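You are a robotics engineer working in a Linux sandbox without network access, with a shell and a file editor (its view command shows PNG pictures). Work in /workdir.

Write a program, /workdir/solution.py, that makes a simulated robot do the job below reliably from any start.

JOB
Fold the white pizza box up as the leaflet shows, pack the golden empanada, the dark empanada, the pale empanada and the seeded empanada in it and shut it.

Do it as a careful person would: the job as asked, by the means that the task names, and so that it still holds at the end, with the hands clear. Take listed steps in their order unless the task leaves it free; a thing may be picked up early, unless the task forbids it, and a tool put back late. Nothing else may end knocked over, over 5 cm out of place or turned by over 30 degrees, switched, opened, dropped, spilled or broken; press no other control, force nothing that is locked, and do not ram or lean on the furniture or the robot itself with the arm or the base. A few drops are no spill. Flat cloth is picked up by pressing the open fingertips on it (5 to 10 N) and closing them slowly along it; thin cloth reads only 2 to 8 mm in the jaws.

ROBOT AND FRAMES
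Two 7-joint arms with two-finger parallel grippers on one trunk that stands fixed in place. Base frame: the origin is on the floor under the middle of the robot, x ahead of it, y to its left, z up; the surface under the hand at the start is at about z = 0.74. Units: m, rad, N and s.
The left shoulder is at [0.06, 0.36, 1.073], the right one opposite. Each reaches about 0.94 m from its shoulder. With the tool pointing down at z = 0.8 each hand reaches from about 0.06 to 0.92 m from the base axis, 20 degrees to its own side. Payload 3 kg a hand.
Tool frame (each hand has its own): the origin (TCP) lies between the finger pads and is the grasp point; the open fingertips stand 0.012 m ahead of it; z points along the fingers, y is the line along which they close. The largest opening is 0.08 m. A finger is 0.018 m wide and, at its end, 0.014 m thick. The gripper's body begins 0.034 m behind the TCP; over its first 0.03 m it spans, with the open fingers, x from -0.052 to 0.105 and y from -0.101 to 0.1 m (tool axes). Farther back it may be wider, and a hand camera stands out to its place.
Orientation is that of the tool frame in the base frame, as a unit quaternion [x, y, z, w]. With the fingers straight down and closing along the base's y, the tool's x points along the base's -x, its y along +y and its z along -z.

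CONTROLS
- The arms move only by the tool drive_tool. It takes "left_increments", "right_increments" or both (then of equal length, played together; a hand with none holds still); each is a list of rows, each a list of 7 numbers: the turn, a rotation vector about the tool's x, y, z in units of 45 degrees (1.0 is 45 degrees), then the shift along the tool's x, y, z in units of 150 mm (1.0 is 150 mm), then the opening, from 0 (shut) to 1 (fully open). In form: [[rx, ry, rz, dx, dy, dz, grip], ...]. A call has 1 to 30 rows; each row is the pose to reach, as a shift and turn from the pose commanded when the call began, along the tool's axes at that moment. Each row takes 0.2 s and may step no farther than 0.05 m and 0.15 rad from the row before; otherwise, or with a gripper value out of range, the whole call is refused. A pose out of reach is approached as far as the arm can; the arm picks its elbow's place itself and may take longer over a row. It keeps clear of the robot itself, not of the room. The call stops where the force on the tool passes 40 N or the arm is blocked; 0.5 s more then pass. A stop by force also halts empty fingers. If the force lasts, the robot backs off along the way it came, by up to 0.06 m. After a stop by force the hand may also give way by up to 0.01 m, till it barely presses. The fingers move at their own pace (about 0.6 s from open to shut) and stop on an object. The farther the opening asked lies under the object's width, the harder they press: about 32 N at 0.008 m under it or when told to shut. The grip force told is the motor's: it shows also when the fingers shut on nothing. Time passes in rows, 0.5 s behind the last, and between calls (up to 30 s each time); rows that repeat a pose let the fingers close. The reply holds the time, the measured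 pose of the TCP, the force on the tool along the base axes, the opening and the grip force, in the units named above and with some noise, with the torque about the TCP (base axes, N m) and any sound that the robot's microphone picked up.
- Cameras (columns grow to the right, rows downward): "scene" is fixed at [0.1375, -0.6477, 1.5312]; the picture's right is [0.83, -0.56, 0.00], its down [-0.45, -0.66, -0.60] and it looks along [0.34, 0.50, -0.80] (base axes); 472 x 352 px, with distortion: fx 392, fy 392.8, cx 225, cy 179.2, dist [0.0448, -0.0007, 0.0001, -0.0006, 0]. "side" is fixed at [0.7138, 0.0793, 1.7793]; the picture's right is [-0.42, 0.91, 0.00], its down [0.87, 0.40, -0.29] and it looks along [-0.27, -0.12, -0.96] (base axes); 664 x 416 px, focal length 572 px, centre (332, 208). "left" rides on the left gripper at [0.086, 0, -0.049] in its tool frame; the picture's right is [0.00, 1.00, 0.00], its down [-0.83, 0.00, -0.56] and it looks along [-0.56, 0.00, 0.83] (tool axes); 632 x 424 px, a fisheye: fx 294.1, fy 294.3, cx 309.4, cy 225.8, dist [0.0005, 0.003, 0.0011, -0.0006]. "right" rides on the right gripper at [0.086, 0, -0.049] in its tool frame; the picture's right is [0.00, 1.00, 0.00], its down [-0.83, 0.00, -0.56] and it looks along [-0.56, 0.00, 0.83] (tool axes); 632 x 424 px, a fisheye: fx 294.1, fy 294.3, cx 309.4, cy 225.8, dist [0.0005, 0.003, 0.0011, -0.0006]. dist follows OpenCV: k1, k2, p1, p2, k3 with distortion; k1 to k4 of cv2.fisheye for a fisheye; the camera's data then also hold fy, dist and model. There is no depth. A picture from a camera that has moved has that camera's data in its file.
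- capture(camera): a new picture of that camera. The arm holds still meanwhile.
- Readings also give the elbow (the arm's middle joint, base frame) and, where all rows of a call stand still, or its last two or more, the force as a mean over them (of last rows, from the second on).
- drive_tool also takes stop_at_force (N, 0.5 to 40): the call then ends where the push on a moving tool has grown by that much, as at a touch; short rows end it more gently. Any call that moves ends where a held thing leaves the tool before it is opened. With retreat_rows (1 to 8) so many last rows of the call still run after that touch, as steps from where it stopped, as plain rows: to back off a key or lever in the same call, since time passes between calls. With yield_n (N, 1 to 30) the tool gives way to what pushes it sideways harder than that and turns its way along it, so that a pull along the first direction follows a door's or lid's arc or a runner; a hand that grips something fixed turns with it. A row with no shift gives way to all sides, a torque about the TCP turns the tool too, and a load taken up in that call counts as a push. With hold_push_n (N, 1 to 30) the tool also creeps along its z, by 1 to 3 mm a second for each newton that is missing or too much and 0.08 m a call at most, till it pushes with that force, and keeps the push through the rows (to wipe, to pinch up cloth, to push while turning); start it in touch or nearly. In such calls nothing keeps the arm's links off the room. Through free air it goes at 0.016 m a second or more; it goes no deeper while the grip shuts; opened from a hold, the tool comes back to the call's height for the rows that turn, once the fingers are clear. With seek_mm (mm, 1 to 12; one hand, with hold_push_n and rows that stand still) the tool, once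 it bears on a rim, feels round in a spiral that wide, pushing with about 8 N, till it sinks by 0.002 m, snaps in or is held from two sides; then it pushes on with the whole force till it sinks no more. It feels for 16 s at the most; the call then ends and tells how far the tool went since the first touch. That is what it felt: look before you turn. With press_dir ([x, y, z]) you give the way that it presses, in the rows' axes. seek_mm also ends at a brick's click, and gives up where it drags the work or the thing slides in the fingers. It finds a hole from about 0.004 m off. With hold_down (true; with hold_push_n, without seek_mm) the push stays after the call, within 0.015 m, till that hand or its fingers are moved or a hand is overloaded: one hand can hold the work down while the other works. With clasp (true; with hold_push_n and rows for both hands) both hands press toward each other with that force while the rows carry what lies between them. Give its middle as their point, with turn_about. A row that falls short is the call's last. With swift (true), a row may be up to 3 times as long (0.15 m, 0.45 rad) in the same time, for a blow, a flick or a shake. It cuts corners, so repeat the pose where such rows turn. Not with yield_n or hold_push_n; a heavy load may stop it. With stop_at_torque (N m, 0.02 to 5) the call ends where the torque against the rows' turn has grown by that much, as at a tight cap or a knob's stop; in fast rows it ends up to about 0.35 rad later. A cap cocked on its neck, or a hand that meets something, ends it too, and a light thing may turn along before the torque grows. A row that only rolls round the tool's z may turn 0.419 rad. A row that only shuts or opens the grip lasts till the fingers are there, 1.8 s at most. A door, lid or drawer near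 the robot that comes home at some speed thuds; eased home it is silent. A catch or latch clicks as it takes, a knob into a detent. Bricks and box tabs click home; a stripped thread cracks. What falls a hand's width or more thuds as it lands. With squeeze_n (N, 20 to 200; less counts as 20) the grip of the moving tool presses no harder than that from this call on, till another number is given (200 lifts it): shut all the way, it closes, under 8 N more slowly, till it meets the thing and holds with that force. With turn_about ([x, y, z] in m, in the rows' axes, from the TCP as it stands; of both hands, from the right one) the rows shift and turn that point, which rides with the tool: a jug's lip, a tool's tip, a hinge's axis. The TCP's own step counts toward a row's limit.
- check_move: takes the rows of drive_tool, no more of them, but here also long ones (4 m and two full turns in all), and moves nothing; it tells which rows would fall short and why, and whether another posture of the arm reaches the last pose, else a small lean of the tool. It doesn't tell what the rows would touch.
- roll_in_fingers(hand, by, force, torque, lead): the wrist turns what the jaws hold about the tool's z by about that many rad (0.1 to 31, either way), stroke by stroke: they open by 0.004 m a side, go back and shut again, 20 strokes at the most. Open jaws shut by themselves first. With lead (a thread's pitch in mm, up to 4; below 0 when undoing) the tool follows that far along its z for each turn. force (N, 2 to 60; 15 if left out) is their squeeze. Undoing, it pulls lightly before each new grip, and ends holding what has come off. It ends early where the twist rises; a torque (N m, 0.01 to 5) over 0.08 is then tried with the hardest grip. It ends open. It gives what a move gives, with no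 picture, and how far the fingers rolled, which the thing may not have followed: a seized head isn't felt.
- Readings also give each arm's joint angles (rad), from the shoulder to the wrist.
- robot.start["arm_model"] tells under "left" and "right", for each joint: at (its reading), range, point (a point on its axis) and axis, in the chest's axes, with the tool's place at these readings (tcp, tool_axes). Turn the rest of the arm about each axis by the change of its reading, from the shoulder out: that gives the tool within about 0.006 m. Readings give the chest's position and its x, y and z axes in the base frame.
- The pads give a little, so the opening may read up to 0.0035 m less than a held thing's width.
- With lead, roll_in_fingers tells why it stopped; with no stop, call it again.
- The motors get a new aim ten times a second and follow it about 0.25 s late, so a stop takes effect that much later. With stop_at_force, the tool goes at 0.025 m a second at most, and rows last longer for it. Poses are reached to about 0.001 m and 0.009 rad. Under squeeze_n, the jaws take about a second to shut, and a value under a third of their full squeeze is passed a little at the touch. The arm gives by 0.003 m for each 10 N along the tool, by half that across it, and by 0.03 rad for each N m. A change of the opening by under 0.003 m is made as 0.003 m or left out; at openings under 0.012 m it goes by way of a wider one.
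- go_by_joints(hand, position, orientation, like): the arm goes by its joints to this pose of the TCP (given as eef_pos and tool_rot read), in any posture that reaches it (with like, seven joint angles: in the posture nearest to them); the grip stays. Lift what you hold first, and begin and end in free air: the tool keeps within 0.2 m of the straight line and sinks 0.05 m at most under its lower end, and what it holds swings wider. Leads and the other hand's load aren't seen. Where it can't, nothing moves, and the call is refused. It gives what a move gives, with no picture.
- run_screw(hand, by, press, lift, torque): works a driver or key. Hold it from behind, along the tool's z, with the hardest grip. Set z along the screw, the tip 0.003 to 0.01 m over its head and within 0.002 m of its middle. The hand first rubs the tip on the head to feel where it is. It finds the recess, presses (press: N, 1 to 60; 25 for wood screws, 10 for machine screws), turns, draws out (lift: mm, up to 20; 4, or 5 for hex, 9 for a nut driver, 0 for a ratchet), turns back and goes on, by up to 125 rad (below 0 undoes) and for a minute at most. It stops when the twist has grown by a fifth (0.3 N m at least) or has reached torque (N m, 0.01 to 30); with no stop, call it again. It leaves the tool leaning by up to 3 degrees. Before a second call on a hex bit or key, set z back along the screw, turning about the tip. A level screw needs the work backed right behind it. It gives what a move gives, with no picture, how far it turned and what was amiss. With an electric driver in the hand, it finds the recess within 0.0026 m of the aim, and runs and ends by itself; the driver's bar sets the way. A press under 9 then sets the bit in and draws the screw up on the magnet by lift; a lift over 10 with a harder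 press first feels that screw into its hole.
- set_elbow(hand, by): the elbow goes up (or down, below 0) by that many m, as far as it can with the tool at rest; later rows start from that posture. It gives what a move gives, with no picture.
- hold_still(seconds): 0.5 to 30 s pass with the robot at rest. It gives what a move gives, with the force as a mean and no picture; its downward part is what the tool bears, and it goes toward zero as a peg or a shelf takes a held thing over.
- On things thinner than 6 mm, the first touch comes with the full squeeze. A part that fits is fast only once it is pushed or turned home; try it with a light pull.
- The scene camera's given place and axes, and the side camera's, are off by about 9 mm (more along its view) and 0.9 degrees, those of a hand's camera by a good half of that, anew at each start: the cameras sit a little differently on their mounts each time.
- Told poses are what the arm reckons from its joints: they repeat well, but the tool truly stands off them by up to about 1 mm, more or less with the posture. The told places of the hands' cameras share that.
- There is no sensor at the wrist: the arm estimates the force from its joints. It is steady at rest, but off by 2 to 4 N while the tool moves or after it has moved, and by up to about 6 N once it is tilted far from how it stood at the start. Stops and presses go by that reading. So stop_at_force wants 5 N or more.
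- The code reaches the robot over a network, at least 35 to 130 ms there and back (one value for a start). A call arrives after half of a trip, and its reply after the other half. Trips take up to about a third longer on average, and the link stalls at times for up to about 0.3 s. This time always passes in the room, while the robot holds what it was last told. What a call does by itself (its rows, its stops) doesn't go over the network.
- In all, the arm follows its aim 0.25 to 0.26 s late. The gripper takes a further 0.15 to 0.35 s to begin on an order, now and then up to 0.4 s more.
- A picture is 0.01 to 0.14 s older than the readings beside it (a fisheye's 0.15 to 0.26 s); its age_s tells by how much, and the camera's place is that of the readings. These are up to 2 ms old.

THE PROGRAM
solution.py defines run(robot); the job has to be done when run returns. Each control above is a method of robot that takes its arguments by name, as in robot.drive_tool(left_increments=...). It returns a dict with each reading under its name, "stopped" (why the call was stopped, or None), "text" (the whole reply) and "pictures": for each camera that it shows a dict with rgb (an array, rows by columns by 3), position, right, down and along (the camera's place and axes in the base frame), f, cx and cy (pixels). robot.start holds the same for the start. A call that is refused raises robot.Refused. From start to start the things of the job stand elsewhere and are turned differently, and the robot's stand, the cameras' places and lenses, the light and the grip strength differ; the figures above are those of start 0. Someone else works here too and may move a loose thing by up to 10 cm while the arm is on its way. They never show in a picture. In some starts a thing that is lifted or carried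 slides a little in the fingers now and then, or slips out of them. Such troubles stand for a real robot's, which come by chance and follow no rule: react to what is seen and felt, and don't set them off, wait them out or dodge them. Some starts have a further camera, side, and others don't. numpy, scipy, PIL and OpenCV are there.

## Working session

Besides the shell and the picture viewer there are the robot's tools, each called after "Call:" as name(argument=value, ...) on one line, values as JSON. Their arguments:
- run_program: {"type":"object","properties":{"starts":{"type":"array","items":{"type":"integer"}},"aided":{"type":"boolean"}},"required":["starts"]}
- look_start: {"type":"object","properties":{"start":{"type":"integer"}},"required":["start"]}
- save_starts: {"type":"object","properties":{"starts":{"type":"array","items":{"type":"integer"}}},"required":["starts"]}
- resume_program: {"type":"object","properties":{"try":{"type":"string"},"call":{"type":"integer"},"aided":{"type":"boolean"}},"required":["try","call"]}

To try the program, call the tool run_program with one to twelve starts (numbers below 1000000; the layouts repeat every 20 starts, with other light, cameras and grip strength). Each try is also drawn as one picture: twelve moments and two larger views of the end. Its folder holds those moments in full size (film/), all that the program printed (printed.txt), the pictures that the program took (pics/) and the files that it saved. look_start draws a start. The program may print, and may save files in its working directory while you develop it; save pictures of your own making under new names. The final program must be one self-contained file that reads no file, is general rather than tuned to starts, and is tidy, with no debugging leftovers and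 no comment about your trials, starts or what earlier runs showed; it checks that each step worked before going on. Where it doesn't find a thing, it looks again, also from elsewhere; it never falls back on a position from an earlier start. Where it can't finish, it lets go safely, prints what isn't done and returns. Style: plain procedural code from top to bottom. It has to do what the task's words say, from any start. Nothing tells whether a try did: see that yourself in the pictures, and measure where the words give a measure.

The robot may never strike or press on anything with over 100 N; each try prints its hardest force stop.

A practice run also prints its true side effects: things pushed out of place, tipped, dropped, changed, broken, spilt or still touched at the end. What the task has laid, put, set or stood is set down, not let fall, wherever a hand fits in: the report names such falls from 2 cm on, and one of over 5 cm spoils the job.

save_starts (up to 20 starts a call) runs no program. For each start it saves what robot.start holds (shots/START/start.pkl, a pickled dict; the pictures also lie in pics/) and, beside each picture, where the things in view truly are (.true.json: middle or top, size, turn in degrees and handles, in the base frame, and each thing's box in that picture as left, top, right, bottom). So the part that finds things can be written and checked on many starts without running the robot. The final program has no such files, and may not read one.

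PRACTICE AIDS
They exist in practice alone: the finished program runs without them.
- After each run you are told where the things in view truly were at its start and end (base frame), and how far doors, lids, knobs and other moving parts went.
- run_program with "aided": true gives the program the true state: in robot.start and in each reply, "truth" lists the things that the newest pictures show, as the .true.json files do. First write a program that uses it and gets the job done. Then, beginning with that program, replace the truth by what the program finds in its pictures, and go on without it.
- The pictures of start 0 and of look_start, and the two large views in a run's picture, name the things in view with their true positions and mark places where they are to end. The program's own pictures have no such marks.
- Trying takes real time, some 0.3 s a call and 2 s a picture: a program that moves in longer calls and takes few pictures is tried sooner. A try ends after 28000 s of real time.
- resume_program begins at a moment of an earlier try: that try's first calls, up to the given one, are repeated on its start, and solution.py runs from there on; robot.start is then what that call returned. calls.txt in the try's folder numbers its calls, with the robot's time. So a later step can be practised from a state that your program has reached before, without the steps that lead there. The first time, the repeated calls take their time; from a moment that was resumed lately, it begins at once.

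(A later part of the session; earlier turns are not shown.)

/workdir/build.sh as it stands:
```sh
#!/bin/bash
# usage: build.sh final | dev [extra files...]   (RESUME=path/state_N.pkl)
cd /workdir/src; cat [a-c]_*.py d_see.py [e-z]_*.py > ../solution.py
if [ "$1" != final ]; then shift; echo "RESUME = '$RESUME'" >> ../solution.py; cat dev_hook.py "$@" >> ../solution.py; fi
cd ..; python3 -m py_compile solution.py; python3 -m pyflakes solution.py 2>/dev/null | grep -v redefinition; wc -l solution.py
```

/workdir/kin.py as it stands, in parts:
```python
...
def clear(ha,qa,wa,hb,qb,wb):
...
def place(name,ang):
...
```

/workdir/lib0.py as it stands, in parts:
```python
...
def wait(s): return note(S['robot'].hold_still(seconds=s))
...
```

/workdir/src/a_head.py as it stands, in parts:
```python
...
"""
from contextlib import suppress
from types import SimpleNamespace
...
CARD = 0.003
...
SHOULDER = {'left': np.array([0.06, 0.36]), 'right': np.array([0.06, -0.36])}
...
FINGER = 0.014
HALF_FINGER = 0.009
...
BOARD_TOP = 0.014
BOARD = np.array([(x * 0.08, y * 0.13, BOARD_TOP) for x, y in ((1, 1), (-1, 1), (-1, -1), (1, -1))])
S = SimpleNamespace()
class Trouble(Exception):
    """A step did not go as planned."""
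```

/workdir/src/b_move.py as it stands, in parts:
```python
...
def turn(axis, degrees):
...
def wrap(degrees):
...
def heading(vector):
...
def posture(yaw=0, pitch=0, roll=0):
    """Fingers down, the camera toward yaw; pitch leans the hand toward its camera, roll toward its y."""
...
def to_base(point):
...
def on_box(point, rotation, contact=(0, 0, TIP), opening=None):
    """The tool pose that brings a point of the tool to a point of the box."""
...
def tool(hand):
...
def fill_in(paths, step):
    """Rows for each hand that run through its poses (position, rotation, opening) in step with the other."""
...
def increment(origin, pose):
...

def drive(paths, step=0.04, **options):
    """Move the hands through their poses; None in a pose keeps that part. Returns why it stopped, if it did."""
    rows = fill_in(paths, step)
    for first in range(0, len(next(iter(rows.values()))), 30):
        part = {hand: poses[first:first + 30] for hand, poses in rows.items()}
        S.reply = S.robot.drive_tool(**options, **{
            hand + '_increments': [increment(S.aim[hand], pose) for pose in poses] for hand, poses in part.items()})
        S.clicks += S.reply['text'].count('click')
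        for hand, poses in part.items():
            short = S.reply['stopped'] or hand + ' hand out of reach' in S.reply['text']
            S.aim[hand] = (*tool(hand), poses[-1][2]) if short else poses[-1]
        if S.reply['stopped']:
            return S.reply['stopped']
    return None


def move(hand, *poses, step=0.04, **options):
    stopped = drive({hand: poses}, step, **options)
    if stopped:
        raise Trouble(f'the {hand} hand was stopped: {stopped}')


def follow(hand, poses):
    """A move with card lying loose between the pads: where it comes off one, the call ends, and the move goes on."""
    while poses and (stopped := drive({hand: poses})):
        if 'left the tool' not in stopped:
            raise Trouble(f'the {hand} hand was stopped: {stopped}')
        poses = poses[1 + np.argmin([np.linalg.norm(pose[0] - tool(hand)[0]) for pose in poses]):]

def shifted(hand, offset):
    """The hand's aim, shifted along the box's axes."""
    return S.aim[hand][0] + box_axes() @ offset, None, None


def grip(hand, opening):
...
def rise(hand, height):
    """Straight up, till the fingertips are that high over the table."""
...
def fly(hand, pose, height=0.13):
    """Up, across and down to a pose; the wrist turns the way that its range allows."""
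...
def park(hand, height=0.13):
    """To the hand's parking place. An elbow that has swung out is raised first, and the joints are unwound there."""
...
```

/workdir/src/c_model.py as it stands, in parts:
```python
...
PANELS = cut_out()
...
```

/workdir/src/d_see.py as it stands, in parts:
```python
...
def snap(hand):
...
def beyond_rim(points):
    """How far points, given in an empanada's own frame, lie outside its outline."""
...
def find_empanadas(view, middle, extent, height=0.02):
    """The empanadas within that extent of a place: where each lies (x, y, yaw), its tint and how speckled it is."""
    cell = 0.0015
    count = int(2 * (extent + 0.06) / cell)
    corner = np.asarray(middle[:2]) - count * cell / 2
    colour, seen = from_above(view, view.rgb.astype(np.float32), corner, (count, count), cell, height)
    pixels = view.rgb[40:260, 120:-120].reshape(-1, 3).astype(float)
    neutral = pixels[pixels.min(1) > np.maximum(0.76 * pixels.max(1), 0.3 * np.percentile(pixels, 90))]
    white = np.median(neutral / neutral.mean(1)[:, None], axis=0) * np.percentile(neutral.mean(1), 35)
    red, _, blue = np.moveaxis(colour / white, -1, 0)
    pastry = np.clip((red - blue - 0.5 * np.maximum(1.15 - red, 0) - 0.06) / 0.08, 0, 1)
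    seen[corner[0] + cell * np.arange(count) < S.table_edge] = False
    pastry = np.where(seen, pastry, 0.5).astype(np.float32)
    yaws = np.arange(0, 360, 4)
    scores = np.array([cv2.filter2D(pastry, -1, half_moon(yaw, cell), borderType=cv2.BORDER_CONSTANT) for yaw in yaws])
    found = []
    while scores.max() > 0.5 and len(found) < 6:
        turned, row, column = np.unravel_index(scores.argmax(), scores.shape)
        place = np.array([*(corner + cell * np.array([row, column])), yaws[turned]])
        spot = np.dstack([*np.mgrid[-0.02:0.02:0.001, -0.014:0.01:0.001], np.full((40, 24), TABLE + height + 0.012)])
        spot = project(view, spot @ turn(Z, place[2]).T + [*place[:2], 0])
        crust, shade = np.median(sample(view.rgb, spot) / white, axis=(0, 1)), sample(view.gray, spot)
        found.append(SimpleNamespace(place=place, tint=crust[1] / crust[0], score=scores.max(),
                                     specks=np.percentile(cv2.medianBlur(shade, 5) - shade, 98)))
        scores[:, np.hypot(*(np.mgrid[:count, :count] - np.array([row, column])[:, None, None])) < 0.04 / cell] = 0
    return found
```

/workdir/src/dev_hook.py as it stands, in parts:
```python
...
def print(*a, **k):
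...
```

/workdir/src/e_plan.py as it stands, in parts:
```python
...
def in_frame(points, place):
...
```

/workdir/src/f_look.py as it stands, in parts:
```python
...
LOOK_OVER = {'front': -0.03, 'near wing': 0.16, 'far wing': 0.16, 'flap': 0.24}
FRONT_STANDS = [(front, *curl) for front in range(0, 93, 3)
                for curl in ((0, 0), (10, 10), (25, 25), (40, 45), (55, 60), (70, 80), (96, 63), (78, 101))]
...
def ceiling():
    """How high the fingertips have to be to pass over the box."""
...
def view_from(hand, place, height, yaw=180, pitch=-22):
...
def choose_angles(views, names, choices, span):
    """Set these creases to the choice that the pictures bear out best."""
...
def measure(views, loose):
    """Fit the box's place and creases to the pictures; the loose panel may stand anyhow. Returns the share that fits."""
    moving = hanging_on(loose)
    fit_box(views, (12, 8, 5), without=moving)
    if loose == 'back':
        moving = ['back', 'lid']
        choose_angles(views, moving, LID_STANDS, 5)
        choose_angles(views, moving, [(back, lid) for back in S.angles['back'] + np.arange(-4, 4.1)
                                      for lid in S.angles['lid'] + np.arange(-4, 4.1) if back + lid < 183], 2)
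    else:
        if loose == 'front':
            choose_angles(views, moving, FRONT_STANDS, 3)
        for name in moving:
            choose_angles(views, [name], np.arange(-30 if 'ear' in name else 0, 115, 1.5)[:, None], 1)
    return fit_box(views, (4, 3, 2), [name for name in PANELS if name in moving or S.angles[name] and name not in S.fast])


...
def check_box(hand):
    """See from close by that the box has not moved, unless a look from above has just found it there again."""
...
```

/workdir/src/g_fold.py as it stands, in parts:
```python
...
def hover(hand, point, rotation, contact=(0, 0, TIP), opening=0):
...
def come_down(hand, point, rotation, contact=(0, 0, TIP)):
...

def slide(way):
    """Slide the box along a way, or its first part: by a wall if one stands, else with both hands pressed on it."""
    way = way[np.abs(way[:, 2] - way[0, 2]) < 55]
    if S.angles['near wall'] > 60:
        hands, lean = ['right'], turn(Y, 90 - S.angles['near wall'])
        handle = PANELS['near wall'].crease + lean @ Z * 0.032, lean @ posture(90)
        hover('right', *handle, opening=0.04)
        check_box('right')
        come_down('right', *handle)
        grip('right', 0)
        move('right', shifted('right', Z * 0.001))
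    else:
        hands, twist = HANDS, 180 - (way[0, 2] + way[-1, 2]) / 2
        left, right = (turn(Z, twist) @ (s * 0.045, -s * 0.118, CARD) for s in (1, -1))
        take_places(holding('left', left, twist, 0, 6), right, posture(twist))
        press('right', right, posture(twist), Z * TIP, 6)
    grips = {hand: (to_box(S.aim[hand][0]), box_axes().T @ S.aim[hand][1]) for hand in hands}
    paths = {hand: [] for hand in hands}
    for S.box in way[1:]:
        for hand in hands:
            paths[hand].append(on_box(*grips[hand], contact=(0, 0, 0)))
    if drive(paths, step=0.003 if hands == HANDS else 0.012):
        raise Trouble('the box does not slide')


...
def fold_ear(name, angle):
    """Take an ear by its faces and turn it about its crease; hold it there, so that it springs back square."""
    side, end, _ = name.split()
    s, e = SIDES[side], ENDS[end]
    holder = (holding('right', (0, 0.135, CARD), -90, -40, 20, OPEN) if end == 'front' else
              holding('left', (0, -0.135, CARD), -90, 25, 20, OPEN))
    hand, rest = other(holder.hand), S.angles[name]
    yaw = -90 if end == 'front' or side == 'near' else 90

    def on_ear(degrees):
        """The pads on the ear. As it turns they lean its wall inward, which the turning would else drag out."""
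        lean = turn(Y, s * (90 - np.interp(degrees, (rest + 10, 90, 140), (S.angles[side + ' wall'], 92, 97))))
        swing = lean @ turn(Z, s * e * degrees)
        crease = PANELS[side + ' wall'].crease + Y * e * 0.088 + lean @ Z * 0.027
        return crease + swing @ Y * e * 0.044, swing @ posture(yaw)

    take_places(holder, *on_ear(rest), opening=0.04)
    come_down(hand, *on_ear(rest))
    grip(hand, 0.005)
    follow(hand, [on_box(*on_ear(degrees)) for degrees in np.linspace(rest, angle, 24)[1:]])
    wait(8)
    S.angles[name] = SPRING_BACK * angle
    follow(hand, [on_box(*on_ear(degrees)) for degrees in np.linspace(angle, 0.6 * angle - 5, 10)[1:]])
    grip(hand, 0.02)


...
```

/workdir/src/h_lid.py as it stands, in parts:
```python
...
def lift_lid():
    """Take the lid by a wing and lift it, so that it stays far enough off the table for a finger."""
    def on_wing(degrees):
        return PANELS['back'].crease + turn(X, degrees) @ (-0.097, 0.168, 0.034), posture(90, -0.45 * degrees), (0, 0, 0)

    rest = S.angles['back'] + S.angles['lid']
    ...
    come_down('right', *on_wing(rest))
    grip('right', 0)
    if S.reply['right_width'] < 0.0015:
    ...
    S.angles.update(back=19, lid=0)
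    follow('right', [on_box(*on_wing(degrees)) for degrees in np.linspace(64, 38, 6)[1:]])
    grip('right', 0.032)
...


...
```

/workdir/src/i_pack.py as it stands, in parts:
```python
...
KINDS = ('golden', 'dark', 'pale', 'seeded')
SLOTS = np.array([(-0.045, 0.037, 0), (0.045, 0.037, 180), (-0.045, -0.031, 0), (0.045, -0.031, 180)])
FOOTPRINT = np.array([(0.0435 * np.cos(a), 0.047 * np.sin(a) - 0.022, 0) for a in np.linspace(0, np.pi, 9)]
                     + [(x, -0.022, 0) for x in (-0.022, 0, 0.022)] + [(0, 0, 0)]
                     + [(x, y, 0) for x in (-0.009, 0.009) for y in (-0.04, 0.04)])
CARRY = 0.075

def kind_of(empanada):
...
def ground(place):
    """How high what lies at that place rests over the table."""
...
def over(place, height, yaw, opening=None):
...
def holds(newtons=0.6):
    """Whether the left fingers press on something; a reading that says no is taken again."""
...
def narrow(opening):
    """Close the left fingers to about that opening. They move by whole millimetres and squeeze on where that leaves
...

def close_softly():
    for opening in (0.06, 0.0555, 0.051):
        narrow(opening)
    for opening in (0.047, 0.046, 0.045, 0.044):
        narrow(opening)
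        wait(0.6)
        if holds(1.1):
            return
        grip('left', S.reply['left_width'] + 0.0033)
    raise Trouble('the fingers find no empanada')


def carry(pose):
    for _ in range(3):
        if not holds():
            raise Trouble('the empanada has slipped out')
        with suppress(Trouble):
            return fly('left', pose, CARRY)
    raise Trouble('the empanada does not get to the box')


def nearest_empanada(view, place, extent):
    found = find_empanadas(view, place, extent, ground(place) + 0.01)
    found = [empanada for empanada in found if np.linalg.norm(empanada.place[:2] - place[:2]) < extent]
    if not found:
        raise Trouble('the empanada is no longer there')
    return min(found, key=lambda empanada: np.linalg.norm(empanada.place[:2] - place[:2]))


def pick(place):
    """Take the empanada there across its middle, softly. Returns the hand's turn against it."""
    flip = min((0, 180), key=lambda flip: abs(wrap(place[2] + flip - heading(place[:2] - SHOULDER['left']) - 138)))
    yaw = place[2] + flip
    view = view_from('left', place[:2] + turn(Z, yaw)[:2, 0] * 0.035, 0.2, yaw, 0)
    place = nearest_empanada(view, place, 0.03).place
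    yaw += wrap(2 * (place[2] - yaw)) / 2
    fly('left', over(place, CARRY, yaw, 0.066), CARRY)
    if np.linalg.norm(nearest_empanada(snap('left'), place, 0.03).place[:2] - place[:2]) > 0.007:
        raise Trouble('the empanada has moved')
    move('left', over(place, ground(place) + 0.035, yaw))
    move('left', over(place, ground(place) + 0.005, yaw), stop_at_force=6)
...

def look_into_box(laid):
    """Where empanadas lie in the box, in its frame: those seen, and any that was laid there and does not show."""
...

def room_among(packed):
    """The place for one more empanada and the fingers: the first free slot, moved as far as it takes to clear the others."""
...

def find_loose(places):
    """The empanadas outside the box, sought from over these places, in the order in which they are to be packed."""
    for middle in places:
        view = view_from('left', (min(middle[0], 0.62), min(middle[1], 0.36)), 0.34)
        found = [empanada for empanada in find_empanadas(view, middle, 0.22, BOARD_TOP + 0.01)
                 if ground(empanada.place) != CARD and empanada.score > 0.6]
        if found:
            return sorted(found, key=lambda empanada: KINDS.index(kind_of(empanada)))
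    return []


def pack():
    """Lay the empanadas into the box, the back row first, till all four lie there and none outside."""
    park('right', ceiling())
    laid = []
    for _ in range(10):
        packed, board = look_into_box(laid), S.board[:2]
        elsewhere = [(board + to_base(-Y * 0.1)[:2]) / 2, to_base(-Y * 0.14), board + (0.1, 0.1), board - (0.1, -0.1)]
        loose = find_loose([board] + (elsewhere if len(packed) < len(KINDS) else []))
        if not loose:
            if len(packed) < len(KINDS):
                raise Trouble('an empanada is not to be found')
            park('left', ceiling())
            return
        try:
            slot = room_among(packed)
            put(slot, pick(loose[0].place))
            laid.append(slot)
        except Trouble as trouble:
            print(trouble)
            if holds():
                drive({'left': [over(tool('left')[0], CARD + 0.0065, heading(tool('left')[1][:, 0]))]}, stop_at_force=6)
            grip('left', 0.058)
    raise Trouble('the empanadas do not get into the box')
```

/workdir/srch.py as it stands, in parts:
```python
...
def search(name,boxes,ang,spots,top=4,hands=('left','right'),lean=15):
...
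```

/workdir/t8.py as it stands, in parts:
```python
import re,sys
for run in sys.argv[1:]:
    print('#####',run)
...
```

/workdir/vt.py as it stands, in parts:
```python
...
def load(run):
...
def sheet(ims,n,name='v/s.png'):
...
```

```bash
cd /workdir; sed -n '/pick/,$p' runs/071_start36/log.txt | cut -c1-200 | head -70; sed -n '/fold_front/,+14p' runs/071_start34/log.txt | cut -c1-200; sed -n 1,14p runs/071_start33/log.txt | cut -c1-200
```

```text
[464] pick [  0.73    0.212 244.   ]
[478] put [-0.045  0.037  0.   ] -180.0
  487 look [  0.501  -0.085 184.041] exp -0 0 -0 sh0.84 nW91 fW90 F90 T81 I98 Bk35 Lid-1 Fl80 nG91 fG90 nF90 fF90 nB87 fB85 err -0.8 -0.6 -0.2 
      emp gold0.74[-46  39   4]
      emp dark0.79 pale0.76 seed0.73 gold0.60 gold0.58 gold0.58
[490] pick [  0.659   0.255 236.   ]
[504] put [  0.045   0.037 180.   ] -180.0
  513 look [  0.501  -0.086 184.285] exp -1 -1 -0 sh0.83 nW92 fW90 F90 T81 I98 Bk36 Lid-2 Fl80 nG92 fG91 nF90 fF90 nB86 fB85 err -0.9 -0.6 -0.2 
      emp dark0.87[  43   38 -184] seed0.75[-47  39   8]
      emp pale0.76 seed0.73 gold0.60 gold0.59 gold0.58 seed0.53
[516] pick [  0.613   0.441 180.   ]
the empanada is no longer there
  525 look [  0.501  -0.086 184.38 ] exp 0 -0 -0 sh0.86 nW92 fW90 F90 T81 I98 Bk35 Lid-2 Fl80 nG91 fG90 nF90 fF90 nB86 fB85 err -0.9 -0.6 -0.3 
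      emp dark0.88[  44   36 -184] gold0.73[-41  39 -12]
      emp pale0.77 seed0.74 gold0.60 gold0.59 gold0.57 gold0.56
[528] pick [  0.422   0.441 180.   ]
the empanada is no longer there
  537 look [  0.501  -0.085 184.346] exp 0 0 0 sh0.87 nW92 fW90 F90 T81 I98 Bk35 Lid-2 Fl80 nG92 fG90 nF90 fF90 nB86 fB85 err -0.7 -0.4 -0.3 
      emp dark0.87[  44   37 -184] gold0.74[-49  39   8]
      emp pale0.76 seed0.74 gold0.60 gold0.57 gold0.57 gold0.56
[540] pick [  0.652   0.11  232.   ]
[554] put [-0.045 -0.031  0.   ] -180.0
  563 look [  0.501  -0.085 184.498] exp -0 1 -0 sh0.87 nW91 fW90 F90 T81 I98 Bk35 Lid-2 Fl80 nG92 fG91 nF90 fF90 nB86 fB85 err -0.4 -0.5 -0.1 
      emp dark0.88[  44   38 -184] pale0.80[-45 -30   0] gold0.73[-47  39   8]
      emp pale0.87[-49 -39  -4] seed0.73 gold0.61 gold0.57 gold0.57 gold0.56
[566] pick [  0.424   0.441 180.   ]
the empanada is no longer there
  575 look [  0.5    -0.085 184.525] exp -0 -0 -0 sh0.87 nW92 fW90 F90 T81 I98 Bk35 Lid-3 Fl80 nG92 fG90 nF90 fF90 nB86 fB85 err -0.5 -0.7 -0.1 
      emp dark0.87[  44   38 -185] pale0.80[-45 -30  -1] seed0.73[-47  39   7]
      emp pale0.85[-48 -39  -5] seed0.73 gold0.60 gold0.57 gold0.57 gold0.56
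[578] pick [  0.592   0.162 240.   ]
the empanada is no longer there
  590 look [  0.501  -0.084 184.525] exp 0 0 0 sh0.87 nW91 fW90 F90 T81 I98 Bk35 Lid-2 Fl80 nG91 fG91 nF90 fF90 nB86 fB85 err -0.2 -0.5 -0.1 
      emp dark0.85[  44   38 -185] pale0.80[-45 -30  -1] gold0.73[-49  39   7]
      emp pale0.85[-49 -39  -5] seed0.74 gold0.61 gold0.57 gold0.57 gold0.56
[593] pick [  0.424   0.441 180.   ]
the empanada is no longer there
  602 look [  0.5    -0.085 184.519] exp -0 -0 0 sh0.86 nW92 fW90 F90 T81 I98 Bk35 Lid-2 Fl80 nG92 fG90 nF90 fF90 nB86 fB85 err -0.7 -0.5 -0.1 
      emp dark0.85[  43   38 -185] pale0.80[-45 -30  -1] gold0.74[-49  39   7]
      emp pale0.85[-48 -39  -5] seed0.73 gold0.61 gold0.57 gold0.56 gold0.56
[605] pick [  0.422   0.441 180.   ]
the empanada is no longer there
  614 look [  0.5    -0.085 184.533] exp 0 -0 -0 sh0.85 nW92 fW90 F90 T81 I98 Bk36 Lid-3 Fl80 nG92 fG90 nF90 fF90 nB86 fB85 err -0.6 -0.7 -0.1 
      emp dark0.85[  43   38 -185] pale0.79[-45 -30  -1] gold0.74[-49  39   7]
      emp pale0.85[-48 -39  -5] seed0.74 gold0.60 gold0.57 gold0.56 gold0.56
[617] pick [  0.676   0.194 240.   ]
[631] put [  0.045  -0.031 180.   ] -180.0
[240] fold_front
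   !274 stopped in row 1 (left hand): the held thing left the tool ['g', 'fold_front', 'press']
the right hand was stopped: stopped in row 1 (left hand): the held thing left the tool; the commanded pose is now the measured one
   !275 stopped in row 4 (left hand): the held thing left the tool ['work', 'attempt', 'let_go', 'rise']
  284 look [  0.498  -0.298 178.144] exp 2 22 0 sh0.90 nW90 fW88 F53 T50 I37 nF84 fF85 nB86 fB87 err -0.2 0.7 -0.1 T=55 I=32
[284] slide [  0.495  -0.32  178.   ]
  298 look [  0.495  -0.32  178.034] exp -0 0 -0 sh0.98 nW90 fW88 F55 T49 I35 nF86 fF85 nB87 fB87 err -0.5 0.7 0.0 F=51 T=55 I=32
[298] fold_front
   !327 heard: click, click ['attempt', 'g', 'fold_front']
  346 look [  0.496  -0.319 177.864] exp 1 0 0 sh0.89 nW91 fW89 F90 T61 I125 nF90 fF90 nB86 fB87 err 0.1 0.4 -0.1 T=82 I=97
[346] slide [  0.54  -0.11 154.  ]
  360 look [  0.54   -0.11  154.119] exp 0 -0 -0 sh0.99 nW91 fW89 F90 T81 I98 nF90 fF90 nB87 fB88 err -0.2 0.3 -0.0 
[360] fold_up near wing 157.522
  386 look [  0.54  -0.11 154.52] exp -0 0 -0 sh0.90 nW91 fW89 F90 T81 I98 nG95 nF90 fF90 nB86 fB87 err -0.3 0.2 0.2 
[386] fold_up far wing 157.522
survey [  0.434  -0.143 166.69 ] leaflet [ 0.704 -0.278  8.   ] board [0.466 0.236 3.   ] edge 0.272
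   true [  0.435  -0.143 166.777]
  41 look [  0.434  -0.143 166.691] exp -0 -0 -0 sh0.98  err -1.1 -0.8 0.0 
[41] slide [  0.465  -0.2   152.   ]
  58 look [  0.461  -0.197 154.821] exp -4 1 -3 sh0.98  err -0.4 -0.7 0.1 
[58] fold_up near wall 155.752
   !74 stopped in row 9 (right hand): the force on the tool passed its limit at 40 N (the readings are from after the stop) ['g', 'fold_up', 'lift_edge']
the left hand was stopped: stopped in row 9 (right hand): the force on the tool passed its limit at 40 N (the readings are from after the stop); the commanded pose is now the measured one
  86 look [  0.465  -0.199 154.83 ] exp 4 0 -0 sh0.97 nW7 nF-1 err -0.6 -0.4 0.1 
[86] fold_up near wall 155.752
the box has moved
  103 look [  0.466  -0.199 154.864] exp 0 0 -0 sh0.97 nW7 nF-1 err -0.4 -0.3 0.0 
[103] fold_up near wall 155.752
  125 look [  0.468  -0.2   155.041] exp 3 0 -0 sh0.94 nW86 nF-11 nB-10 err -0.5 -1.1 0.1 
```

```bash
cd /workdir; cp -r src /tmp/src071; cp -r src src071; grep -l slipped runs/*/log.txt; grep -h "left the tool" runs/0[67]*/log.txt | sed 's/.*\[/[/' | sort | uniq -c
python3 - <<'E'
import re
def sub(f,a,b,n=1):
    s=open('src/'+f).read(); assert s.count(a)==n,(f,a,s.count(a)); open('src/'+f,'w').write(s.replace(a,b))
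# E
s=open('src/b_move.py').read()
i,j=s.index('def drive('),s.index('def shifted(')
s=s[:i]+'''def drive(paths, step=0.04, **options):
    """Move the hands through their poses; None in a pose keeps that part. Returns why it stopped, if it did.

    A call also ends where card that lay loose between the pads comes off them; then the move goes on."""
    for _ in range(40):
        rows = fill_in(paths, step)
        S.reply = S.robot.drive_tool(**options, **{
            hand + '_increments': [increment(S.aim[hand], pose) for pose in poses[:30]] for hand, poses in rows.items()})
        S.clicks += S.reply['text'].count('click')
        stopped = S.reply['stopped']
        for hand, poses in rows.items():
            last, short = poses[:30][-1], stopped or hand + ' hand out of reach' in S.reply['text']
            S.aim[hand] = (*tool(hand), last[2]) if short else last
        loose = re.search(r'row (\\d+).*left the tool', stopped or '')
        paths = {hand: poses[int(loose[1]) - 1 if loose else 30:] for hand, poses in rows.items()}
        if stopped and not loose or not any(paths.values()):
            break
    return stopped


def move(hand, *poses, step=0.04, **options):
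    stopped = drive({hand: poses}, step, **options)
    if stopped:
        raise Trouble(f'a move of the {hand} hand has {stopped}')


'''+s[j:]
open('src/b_move.py','w').write(s)
sub('a_head.py','from contextlib','import re\nfrom contextlib')
sub('g_fold.py',"follow(hand, [on_box(*on_ear(degrees)) for degrees in np.linspace(rest, angle, 24)[1:]])","move(hand, *(on_box(*on_ear(degrees)) for degrees in np.linspace(rest, angle, 24)[1:]))")
sub('g_fold.py',"follow(hand, [on_box(*on_ear(degrees)) for degrees in np.linspace(angle, 0.6 * angle - 5, 10)[1:]])","move(hand, *(on_box(*on_ear(degrees)) for degrees in np.linspace(angle, 0.6 * angle - 5, 10)[1:]))")
sub('h_lid.py',"follow('right', [on_box(*on_wing(degrees)) for degrees in np.linspace(64, 38, 6)[1:]])","move('right', *(on_box(*on_wing(degrees)) for degrees in np.linspace(64, 38, 6)[1:]))")
# A
sub('f_look.py',"FRONT_STANDS = [","WALL_STANDS = [(wall, ear, ear) for wall in range(0, 115, 3) for ear in (0, -7, -14, -21)]\nFRONT_STANDS = [")
sub('f_look.py',"""        if loose == 'front':
            choose_angles(views, moving, FRONT_STANDS, 3)
""","""        if len(moving) > 1:
            choose_angles(views, moving, FRONT_STANDS if loose == 'front' else WALL_STANDS, 3)
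""")
# B
sub('g_fold.py',"""        hands, lean = ['right'], turn(Y, 90 - S.angles['near wall'])
        handle = PANELS['near wall'].crease + lean @ Z * 0.032, lean @ posture(90)
        hover('right', *handle, opening=0.04)
        check_box('right')
        come_down('right', *handle)
        grip('right', 0)
        move('right', shifted('right', Z * 0.001))
""","""        hands = [take_wall(way)]
""")
sub('g_fold.py',"def slide(way):",'''def take_wall(way):
    """Grip the near wall: with the right hand, unless that would come too close to its shoulder. Returns the hand."""
    crease, lean = PANELS['near wall'].crease, turn(Y, 90 - S.angles['near wall'])
    room = min(np.linalg.norm(place[:2] + (turn(Z, place[2]) @ crease)[:2] - SHOULDER['right']) for place in way)
    hand, yaw = ('right', 90) if room > 0.32 else ('left', -90)
    if hand == 'left':
        park('right', ceiling())
    handle = crease + lean @ Z * 0.032, lean @ posture(yaw)
    hover(hand, *handle, opening=0.04)
    check_box(hand)
    come_down(hand, *handle)
    grip(hand, 0)
    if S.reply[hand + '_width'] < 0.0015:
        raise Trouble('the fingers missed the wall')
    move(hand, shifted(hand, Z * 0.001))
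    return hand


def slide(way):''')
E
python3 - <<'E'
import pickle,glob
for f in sorted(glob.glob('/workdir/runs/071*/calls.pkl')):
    C=pickle.load(open(f,'rb'))
    print(f[-22:-10],[(round(c['r']['right_width']*1000,1)) for c in C if c['stack'][-3:-1]==['slide','grip']], {c['r']['stopped'][:60] for c in C if c['r']['stopped']})
E
```

```text
     12 ['<module>', 'run', 'run', 'do_job']
     40 ['action', 'g', 'fold_ear', 'follow']
      1 ['carry', 'fly', 'reach']
      1 ['g', 'fold_front', 'press']
      5 ['pack', 'g', 'pick', 'grip']
      3 ['run', 'do_job', 'g', 'grip']
      1 ['work', 'attempt', 'let_go', 'rise']
      1 the right hand was stopped: stopped in row 1 (left hand): the held thing left the tool; the commanded pose is now the measured one
/071_start20 [2.7, 2.7, 2.7, 2.7] {'stopped in row 3 (left hand): the held thing left the tool; '}
/071_start21 [2.7, 2.7] set()
/071_start26 [2.8, 2.8, 2.8, 2.8] {'stopped in row 3 (left hand): the held thing left the tool; ', 'stopped in row 2 (left hand): the held thing left the tool; '}
/071_start29 [2.9, 2.9, 2.9, 2.9] {'stopped in row 4 (left hand): the held thing left the tool; '}
/071_start31 [3.0, 3.0, 3.0, 3.0] {'stopped in row 4 (left hand): the held thing left the tool; ', 'stopped in row 3 (left hand): the held thing left the tool; '}
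/071_start32 [2.7, 2.7, 0.0, 0.0, 0.0, 0.0, 0.0, 0.0, 0.0, 0.0, 0.0] {'stopped in row 4 (left hand): the held thing left the tool; '}
/071_start33 [2.7, 2.7, 2.7, 2.7] {'stopped in row 3 (right hand): the held thing left the tool;', 'stopped in row 3 (left hand): the held thing left the tool; ', 'stopped in row 9 (right hand): the force on the tool passed '}
/071_start34 [2.9, 2.9, 2.9, 2.9, 2.9] {'stopped in row 4 (left hand): the held thing left the tool; ', 'stopped in row 1 (left hand): the held thing left the tool; '}
/071_start35 [3.0, 3.0, 3.0, 3.0] {'stopped in row 4 (left hand): the held thing left the tool; ', 'stopped in row 3 (right hand): the held thing left the tool;', 'stopped in row 5 (left hand): the held thing left the tool; ', 'stopped in row 4 (right hand): the held thing left the tool;'}
/071_start36 [2.9, 2.9, 2.9, 2.9] {'stopped in row 3 (left hand): the held thing left the tool; '}
/071_start37 [2.9, 2.9, 2.9] {'stopped in row 1 (left hand): the force on the tool passed i', 'stopped in row 4 (left hand): the held thing left the tool; ', 'stopped in row 1 (left hand): the force on the tool changed ', 'stopped in row 4 (right hand): the held thing left the tool;'}
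/071_start38 [2.9, 2.9, 2.9] set()
```

```bash
cd /workdir; python3 - <<'E'
def sub(f,a,b,n=1):
    s=open('src/'+f).read(); assert s.count(a)==n,(f,a,s.count(a)); open('src/'+f,'w').write(s.replace(a,b))
# C
sub('d_see.py',"""    while scores.max() > 0.5 and len(found) < 6:
        turned, row, column = np.unravel_index(scores.argmax(), scores.shape)
        place = np.array([*(corner + cell * np.array([row, column])), yaws[turned]])
""","""    while (score := scores.max()) > 0.5 and len(found) < 8:
        turned, row, column = np.unravel_index(scores.argmax(), scores.shape)
        scores[:, np.hypot(*(np.mgrid[:count, :count] - np.array([row, column])[:, None, None])) < 0.04 / cell] = 0
        place = np.array([*(corner + cell * np.array([row, column])), yaws[turned]])
        if np.abs(place[:2] - middle[:2]).max() > extent:
            continue
""")
sub('d_see.py',"score=scores.max(),","score=score,")
sub('d_see.py',"""        scores[:, np.hypot(*(np.mgrid[:count, :count] - np.array([row, column])[:, None, None])) < 0.04 / cell] = 0
    return found""","    return found")
s=open('src/i_pack.py').read()
s=s.replace('''FOOTPRINT = np.array([(0.0435 * np.cos(a), 0.047 * np.sin(a) - 0.022, 0) for a in np.linspace(0, np.pi, 9)]
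                     + [(x, -0.022, 0) for x in (-0.022, 0, 0.022)] + [(0, 0, 0)]
                     + [(x, y, 0) for x in (-0.009, 0.009) for y in (-0.04, 0.04)])
''','''RIM = np.array([(0.0435 * np.cos(a), 0.047 * np.sin(a) - 0.022, 0) for a in np.linspace(0, np.pi, 9)]
               + [(x, -0.022, 0) for x in (-0.022, 0, 0.022)])
FOOTPRINT = np.vstack([RIM, (0, 0, 0), [(x, y, 0) for x in (-0.009, 0.009) for y in (-0.04, 0.04)]])
''')
i,j=s.index('def close_softly'),s.index('def look_into_box')
s=s[:i]+'''def close_softly():
    for opening in (0.06, 0.0555, 0.051):
        if opening < S.reply['left_width'] - 0.003:
            narrow(opening)
    for opening in (0.047, 0.046, 0.045, 0.044):
        narrow(opening)
        wait(0.6)
        if holds(1.1):
            return
        grip('left', S.reply['left_width'] + 0.0033)
    raise Trouble('the fingers find no empanada')


def nearest_empanada(view, place, extent):
    found = find_empanadas(view, place, extent, ground(place) + 0.01)
    if not found:
        raise Trouble('the empanada is no longer there')
    return min(found, key=lambda empanada: np.linalg.norm(empanada.place[:2] - place[:2]))


def hand_yaw(place):
    """The left hand's turn along a place's direction, or against it if that suits the wrist better."""
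    return min((place[2], place[2] + 180), key=lambda yaw: abs(wrap(yaw - heading(place[:2] - SHOULDER['left']) - 138)))


def fingertips(opening):
    return np.array([(x, s * (opening / 2 + y), 0) for x in (-HALF_FINGER, 0, HALF_FINGER) for y in (0, FINGER) for s in (-1, 1)])


def clearance(points, place, empanadas):
    """How far points, given in the frame of a place, stay off these empanadas."""
    points = points @ turn(Z, place[2]).T + [*place[:2], 0]
    return min((beyond_rim(in_frame(points, empanada)).min() for empanada in empanadas), default=1)


def lower(place, height, yaw):
    """Down beside an empanada, the last of the way so slowly that a touch does no harm."""
    move('left', over(place, height + 0.035, yaw))
    move('left', over(place, height + 0.005, yaw), step=0.002, stop_at_force=6)


def push_clear(place, others):
    """Push an empanada with the shut fingers to where they can get round it."""
    def plan(way, length):
        forward = np.array([*turn(Z, way)[:2, 0], 0])
        behind = -(RIM @ turn(Z, place[2] - way).T)[:, 0].min() + HALF_FINGER
        start = np.array([*(place - forward * (behind + 0.006))[:2], way])
        pushed = place + forward * length
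        room = min(clearance(fingertips(0), start + forward * along, others) for along in np.linspace(0, length + 0.006, 4))
        room = min(room, clearance(fingertips(0.066), pushed, others),
                   *(clearance(RIM, place + forward * length * share, others) + 0.005 for share in (0.5, 1)))
        edge = any(ground(pushed + shift) != ground(place) for shift in 0.015 * np.array([X, -X, Y, -Y]))
        return min(room, 0.008) - 0.05 * length - 0.004 * edge, start, start + forward * (length + 0.006)

    _, start, end = max((plan(way, length) for way in range(0, 360, 10) for length in (0.015, 0.03, 0.045, 0.06)),
                        key=lambda option: option[0])
    height, yaw = ground(place), hand_yaw(start)
    fly('left', over(start, CARRY, yaw, 0), CARRY)
    lower(start, height, yaw)
    move('left', over(end, height + 0.005, yaw), step=0.004)
    move('left', over(end + 0.005 * (start - end) / np.linalg.norm(start - end), height + 0.005, yaw))


def pick(place, others):
    """Take the empanada there across its middle, softly. Returns the hand's turn against it."""
    yaw = hand_yaw(place)
    view = view_from('left', place[:2] + turn(Z, yaw)[:2, 0] * 0.035, 0.2, yaw, 0)
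    place = nearest_empanada(view, place, 0.03).place
    yaw += wrap(2 * (place[2] - yaw)) / 2
    room, opening = max((clearance(fingertips(opening), place, [place, *others]), opening) for opening in (0.066, 0.06))
    if room < 0.004:
        push_clear(place, others)
        raise Trouble('the empanada lay too close to another')
    fly('left', over(place, CARRY, yaw, opening), CARRY)
    if np.linalg.norm(nearest_empanada(snap('left'), place, 0.03).place[:2] - place[:2]) > 0.007:
        raise Trouble('the empanada has moved')
    lower(place, ground(place), yaw)
    close_softly()
    rise('left', CARRY)
    return wrap(yaw - place[2])


def put(slot, flip):
    """Carry the empanada over the front wall and set it down on the box's floor."""
    place, yaw = to_base((*slot[:2], 0)), S.box[2] + slot[2] + flip
    for stop in (to_base((slot[0], -0.16, 0)), place):
        if holds():
            fly('left', over(stop, CARRY, yaw), CARRY)
    if not holds():
        raise Trouble('the empanada has slipped out')
    drive({'left': [over(place, CARD + 0.0065, yaw)]}, stop_at_force=7)
    grip('left', 0.056)
    rise('left', CARRY)


'''+s[j:]
i=s.index('def find_loose')
s=s[:i]+'''def find_loose(places):
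    """The empanadas outside the box, the clearest first, sought from over these places."""
    for middle in places:
        view = view_from('left', (min(middle[0], 0.62), min(middle[1], 0.36)), 0.34)
        found = [empanada for empanada in find_empanadas(view, middle, 0.22, BOARD_TOP + 0.01)
                 if ground(empanada.place) != CARD and empanada.score > 0.63]
        if found:
            return found
    return []


def pack():
    """Lay the empanadas into the box, the back row first, till all four lie there and none outside."""
    park('right', ceiling())
    laid = []
    for _ in range(16):
        packed, board = look_into_box(laid), S.board[:2]
        lacking = len(KINDS) - len(packed)
        elsewhere = [(board + to_base(-Y * 0.1)[:2]) / 2, to_base(-Y * 0.14), board + (0.1, 0.1), board - (0.1, -0.1)]
        loose = find_loose([board] + (elsewhere if lacking > 0 else []))
        if not loose:
            if lacking > 0:
                raise Trouble('an empanada is not to be found')
            park('left', ceiling())
            return
        first = min(loose[:max(lacking, 1)], key=lambda empanada: KINDS.index(kind_of(empanada)))
        try:
            slot = room_among(packed)
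            put(slot, pick(first.place, [empanada.place for empanada in loose if empanada is not first]))
            laid.append(slot)
        except Trouble as trouble:
            print(trouble)
            if S.aim['left'][2] > 0.03 and holds():
                drive({'left': [over(tool('left')[0], CARD + 0.0065, heading(tool('left')[1][:, 0]))]}, stop_at_force=6)
                grip('left', 0.058)
    raise Trouble('the empanadas do not get into the box')
'''
open('src/i_pack.py','w').write(s)
E
./build.sh final; python3 /tmp/b.py 2>&1 | tail -4 | cut -c1-200; grep -n "min gap" /dev/null; grep -h "emp .*0\.[0-9][0-9] \|emp .*0\.[0-9][0-9]$" runs/071*/log.txt | tr ' ' '\n' | grep -E "^[a-z]{4}0\.[0-9]+$" | sed 's/^....//' | sort | uniq -c | tr '\n' ' '
```

```text
1401 solution.py
130 nW87 fW88 nF-13 nB-13
0.0 [np.float32(43.7), np.float32(55.2)]; 4.5 [np.float32(43.7), np.float32(45.7)]; 9.0 [np.float32(43.7), np.float32(43.6)]; 13.5 [np.float32(43.8), np.float32(43.3)]; 18.0 [np.float32(43.8), np.floa
0.915929203539823 nW88 fW86 nF-14 fF-14 nB-13 fB-13
0.911504424778761 nW88 fW86 nF-14 fF-14 nB-13 fB-13
      2 0.50       1 0.51       2 0.52       3 0.53      10 0.56      12 0.57       3 0.58       2 0.59       6 0.60       4 0.61       3 0.71       6 0.72      14 0.73      23 0.74      12 0.75      15 0.76      11 0.77      11 0.78      18 0.79      16 0.80      11 0.81       1 0.82 
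```

```bash
cd /workdir; python3 - <<'E'
def sub(f,a,b,n=1):
    s=open('src/'+f).read(); assert s.count(a)==n,(f,a,s.count(a)); open('src/'+f,'w').write(s.replace(a,b))
sub('i_pack.py',"""            if S.aim['left'][2] > 0.03 and holds():
                drive({'left': [over(tool('left')[0], CARD + 0.0065, heading(tool('left')[1][:, 0]))]}, stop_at_force=6)
                grip('left', 0.058)
""","""            if 0.03 < S.aim['left'][2] < 0.056:
                if holds():
                    drive({'left': [over(tool('left')[0], CARD + 0.0065, heading(tool('left')[1][:, 0]))]}, stop_at_force=6)
                grip('left', 0.058)
""")
E
grep -B3 -A8 "'carry', 'fly', 'reach'" runs/0[67]*/log.txt | cut -c1-200
cat > /tmp/p.py <<'E'
exec(open('/workdir/vt.py').read())
C=pickle.load(open('runs/071_start37/calls.pkl','rb'))
E0=[c for c in C if sum('empanada' in k for k in c['T'])==4][0]['T']
vars(S).update(pickle.load(open('runs/071_start37/state_487.pkl','rb')))
P=[np.array([*v['centre'][:2],v['yaw']]) for k,v in E0.items() if 'empanada' in k]
REC=[]
def fly(h,p,*a): REC.append(p)
def move(h,p,**k): REC.append(p)
rng=np.random.default_rng(0); ims=[]; n=0; bad=0; tot=0
def draw2(im,pts,col): cv2.polylines(im,[np.round((cv2.convexHull((pts[:,:2]-S.board[:2]).astype(np.float32))[:,0]*1000+200)).astype(np.int32)],True,col,1)
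W=lambda pts,p: pts@turn(Z,p[2]).T+[*p[:2],0]
while n<120:
    k=rng.integers(4); a=rng.uniform(0,6.28); r=rng.uniform(.03,.1); p=P[k]+[r*np.cos(a),r*np.sin(a),0]; others=[q for j,q in enumerate(P) if j!=k]
    if clearance(RIM,p,others)<.003 or any(clearance(RIM,q,[p])<.003 for q in others) or ground(p)!=BOARD_TOP: continue
    tot+=1
    room=max(clearance(fingertips(o),p,[p,*others]) for o in(.066,.06))
    if room>=.004: continue
    n+=1; REC.clear(); t=time.time(); push_clear(p,others); t=time.time()-t
    s,e=REC[0][0],REC[3][0]; d=(e-s)[:2]; L=np.linalg.norm(d); q=p+[*(d/L*(L-.006)),0]; yaw=heading(d)
    r2=max(clearance(fingertips(o),q,[q,*others]) for o in(.066,.06)); r0=clearance(fingertips(0),np.array([*s[:2],yaw]),others+[p])
    bad+=r2<.004 or r0<.003
    if r2<.004 or r0<.003: print(round(r2*1000),round(r0*1000),round(L*1000))
    if len(ims)<12:
        im=np.full((400,400,3),255,np.uint8); draw2(im,W(BOARD,S.board),(0,0,0))
        for o in others: draw2(im,W(RIM,o),(0,0,255))
        draw2(im,W(RIM,p),(255,0,0)); draw2(im,W(RIM,q),(0,160,0)); draw2(im,W(fingertips(0),np.array([*s[:2],yaw])),(0,0,0)); ims.append(im[30:370,30:370])
print(tot,n,bad,t); sheet(ims,4)
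E
python3 /tmp/p.py
```

```text
runs/071_start26/log.txt-      emp pale0.81 dark0.78 seed0.76 gold0.73
runs/071_start26/log.txt-[483] pick [  0.418   0.3   344.   ]
runs/071_start26/log.txt-[497] put [-0.045  0.037  0.   ] -180.0
runs/071_start26/log.txt:   !498 stopped in row 2 (left hand): the held thing left the tool ['carry', 'fly', 'reach']
runs/071_start26/log.txt-  507 look [  0.492  -0.072 184.345] exp 0 -0 0 sh0.84 nW91 fW90 F90 T81 I98 Bk35 Lid-1 Fl78 nG91 fG90 nF90 fF90 nB88 fB87 err 0.6 1.2 -0.2 
runs/071_start26/log.txt-      emp gold0.72[-40  37 -12]
runs/071_start26/log.txt-      emp pale0.81 dark0.79 seed0.76
runs/071_start26/log.txt-[510] pick [  0.395   0.222 340.   ]
runs/071_start26/log.txt-[524] put [  0.045   0.037 180.   ] -180.0
runs/071_start26/log.txt-  533 look [  0.493  -0.072 184.249] exp 1 0 0 sh0.86 nW91 fW91 F90 T81 I98 Bk36 Lid-1 Fl77 nG91 fG90 nF90 fF90 nB86 fB87 err 1.1 1.4 -0.1 
runs/071_start26/log.txt-      emp dark0.81[  43   37 -184] gold0.72[-40  37 -12]
runs/071_start26/log.txt-      emp pale0.82 seed0.76
6 3 51
4 7 36
8 3 51
4 7 21
583 120 4 0.07560014724731445
```

View /workdir/v/s.png

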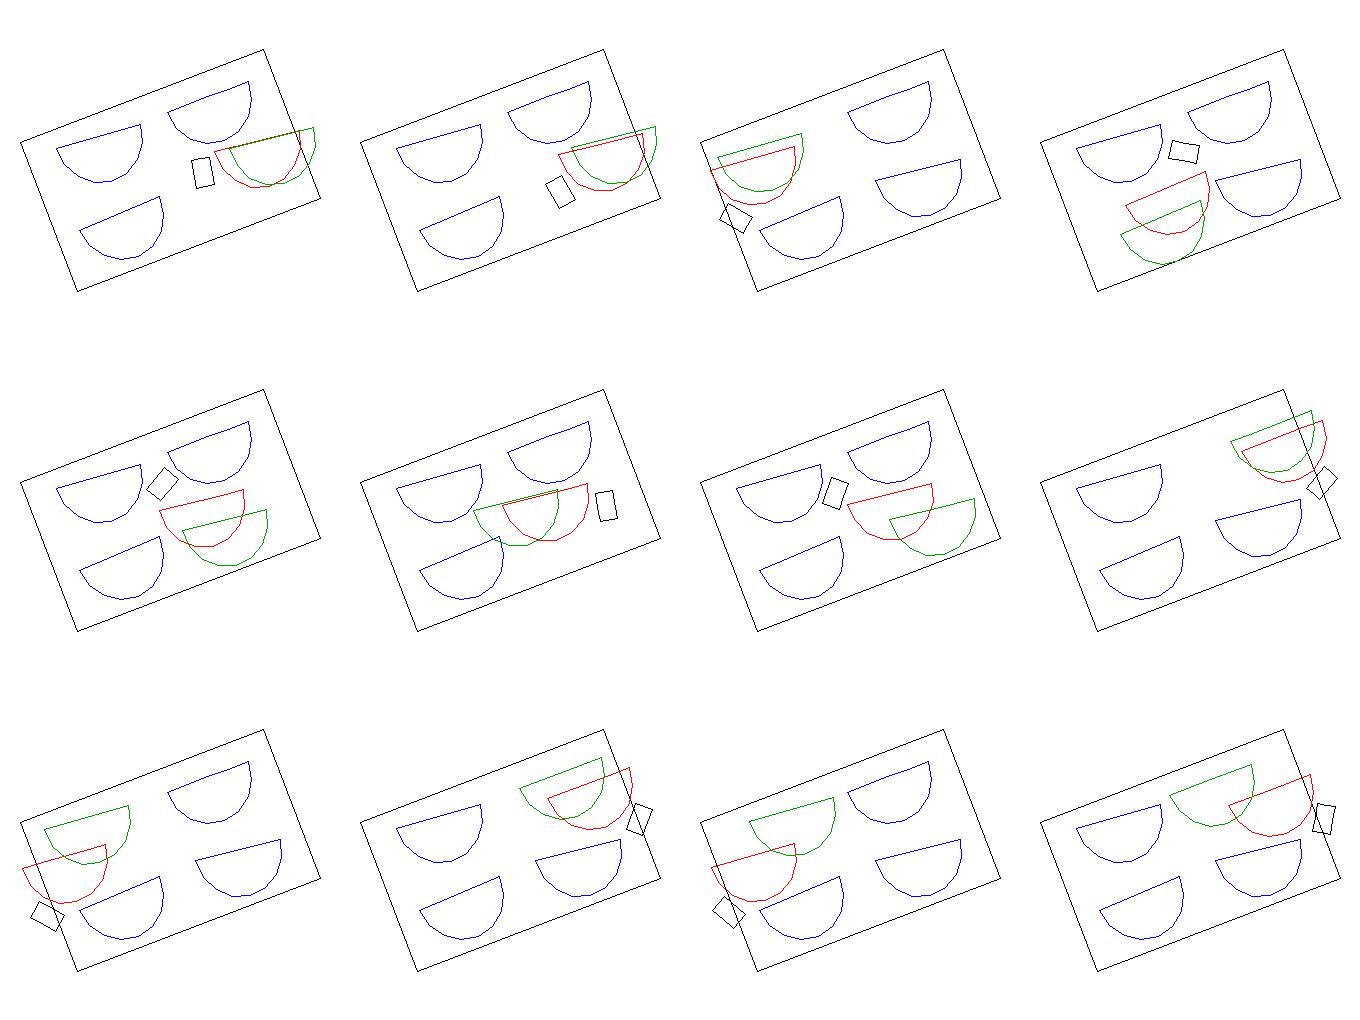

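```bash
cd /workdir; python3 cl.py 071_start26 left 488 504 | cut -c1-130; python3 - <<'E'
import pickle
C=pickle.load(open('/workdir/runs/071_start26/calls.pkl','rb'))
for c in C:
    if 494<=c['n']<=504: print(c['n'],{k:(v['centre'],v['yaw'],v['tilt']) for k,v in c['T'].items() if 'golden' in k})
E
```

```text
488 hold_ ['snap', 'wait'] [0.42  0.297 0.828] yaw160 f [-1 -1  1] w66.0/0.0 q [-0.18  0.06  0.34  2.83 -0.07  0.27 -0.13] e [0.16
490 drive ['pack', 'pick'] [0.421 0.298 0.801] yaw160 f [-2  0  1] w66.0/0.1 q [-0.15  0.17  0.26  2.8  -0.24  0.18 -0.01] e [0.19
491 drive ['pack', 'pick'] [0.421 0.299 0.77 ] yaw160 f [-1  0  2] w66.0/0.1 q [-0.04  0.28  0.12  2.77 -0.36  0.1   0.08] e [0.23
492 drive ['narrow', 'grip'] [0.421 0.299 0.77 ] yaw160 f [0 0 2] w59.8/0.1 q [-0.04  0.28  0.12  2.77 -0.36  0.1   0.09] e [0.23 
493 drive ['narrow', 'grip'] [0.421 0.299 0.77 ] yaw160 f [0 0 2] w55.8/0.1 q [-0.04  0.28  0.12  2.77 -0.36  0.1   0.09] e [0.23 
494 drive ['narrow', 'grip'] [0.421 0.299 0.77 ] yaw160 f [0 0 2] w51.2/0.3 q [-0.04  0.28  0.12  2.77 -0.36  0.1   0.09] e [0.23 
495 drive ['narrow', 'grip'] [0.421 0.299 0.771] yaw160 f [-1  0  2] w47.7/4.2 q [-0.04  0.28  0.12  2.77 -0.36  0.1   0.08] e [0.
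496 hold_ ['close_softly', 'wait'] [0.421 0.299 0.771] yaw160 f [0 0 2] w47.7/4.2 q [-0.04  0.28  0.12  2.77 -0.36  0.1   0.08] e 
497 drive ['pick', 'rise'] [0.421 0.298 0.826] yaw160 f [ 0 -1  0] w47.7/4.3 q [-0.22  0.06  0.37  2.83 -0.08  0.26 -0.12] e [0.16
498 drive ['fly', 'reach'] [0.427 0.287 0.827] yaw152 f [-1  0  1] w47.7/4.1 q [-0.21  0.08  0.38  2.8  -0.11  0.27 -0.22] e [0.16
499 drive ['fly', 'reach'] [0.525 0.091 0.827] yaw4 f [-1  0  1] w47.7/4.1 q [-0.23  0.53  0.72  2.23 -0.63  0.6  -2.1 ] e [0.28 0
500 drive ['fly', 'reach'] [ 0.54  -0.105  0.826] yaw4 f [-1  0  1] w47.7/3.5 q [ 0.2   0.83  0.66  1.7  -0.65  0.84 -1.92] e [0.3
501 drive ['pack', 'put'] [ 0.54  -0.105  0.761] yaw4 f [-1  0  2] w47.7/3.8 q [ 0.25  0.95  0.59  1.65 -0.71  0.76 -1.89] e [0.34
502 drive ['put', 'grip'] [ 0.54  -0.105  0.761] yaw4 f [-1  0  2] w55.5/0.1 q [ 0.25  0.95  0.59  1.65 -0.71  0.76 -1.89] e [0.34
503 drive ['put', 'rise'] [ 0.54  -0.106  0.827] yaw4 f [0 0 1] w55.5/0.0 q [ 0.2   0.83  0.66  1.7  -0.64  0.84 -1.92] e [0.32 0.
504 drive ['fly', 'rise'] [ 0.54  -0.105  0.996] yaw4 f [-1  0  2] w55.5/0.1 q [ 0.09  0.59  0.83  1.65 -0.48  1.12 -2.01] e [0.28
494 {'golden empanada': ([0.421, 0.298, 0.767], -23.0, 0)}
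495 {'golden empanada': ([0.421, 0.299, 0.767], -23.0, 0)}
496 {'golden empanada': ([0.421, 0.299, 0.767], -23.0, 0)}
497 {'golden empanada': ([0.421, 0.298, 0.823], -23.0, 0)}
498 {'golden empanada': ([0.427, 0.287, 0.823], -28.0, 2)}
499 {'golden empanada': ([0.525, 0.09, 0.823], -176.0, 2)}
500 {'golden empanada': ([0.54, -0.106, 0.822], -176.0, 2)}
501 {'golden empanada': ([0.54, -0.106, 0.757], -176.0, 1)}
502 {'golden empanada': ([0.54, -0.106, 0.756], -176.0, 0)}
503 {'golden empanada': ([0.54, -0.106, 0.756], -176.0, 0)}
504 {'golden empanada': ([0.54, -0.106, 0.756], -176.0, 0)}
```

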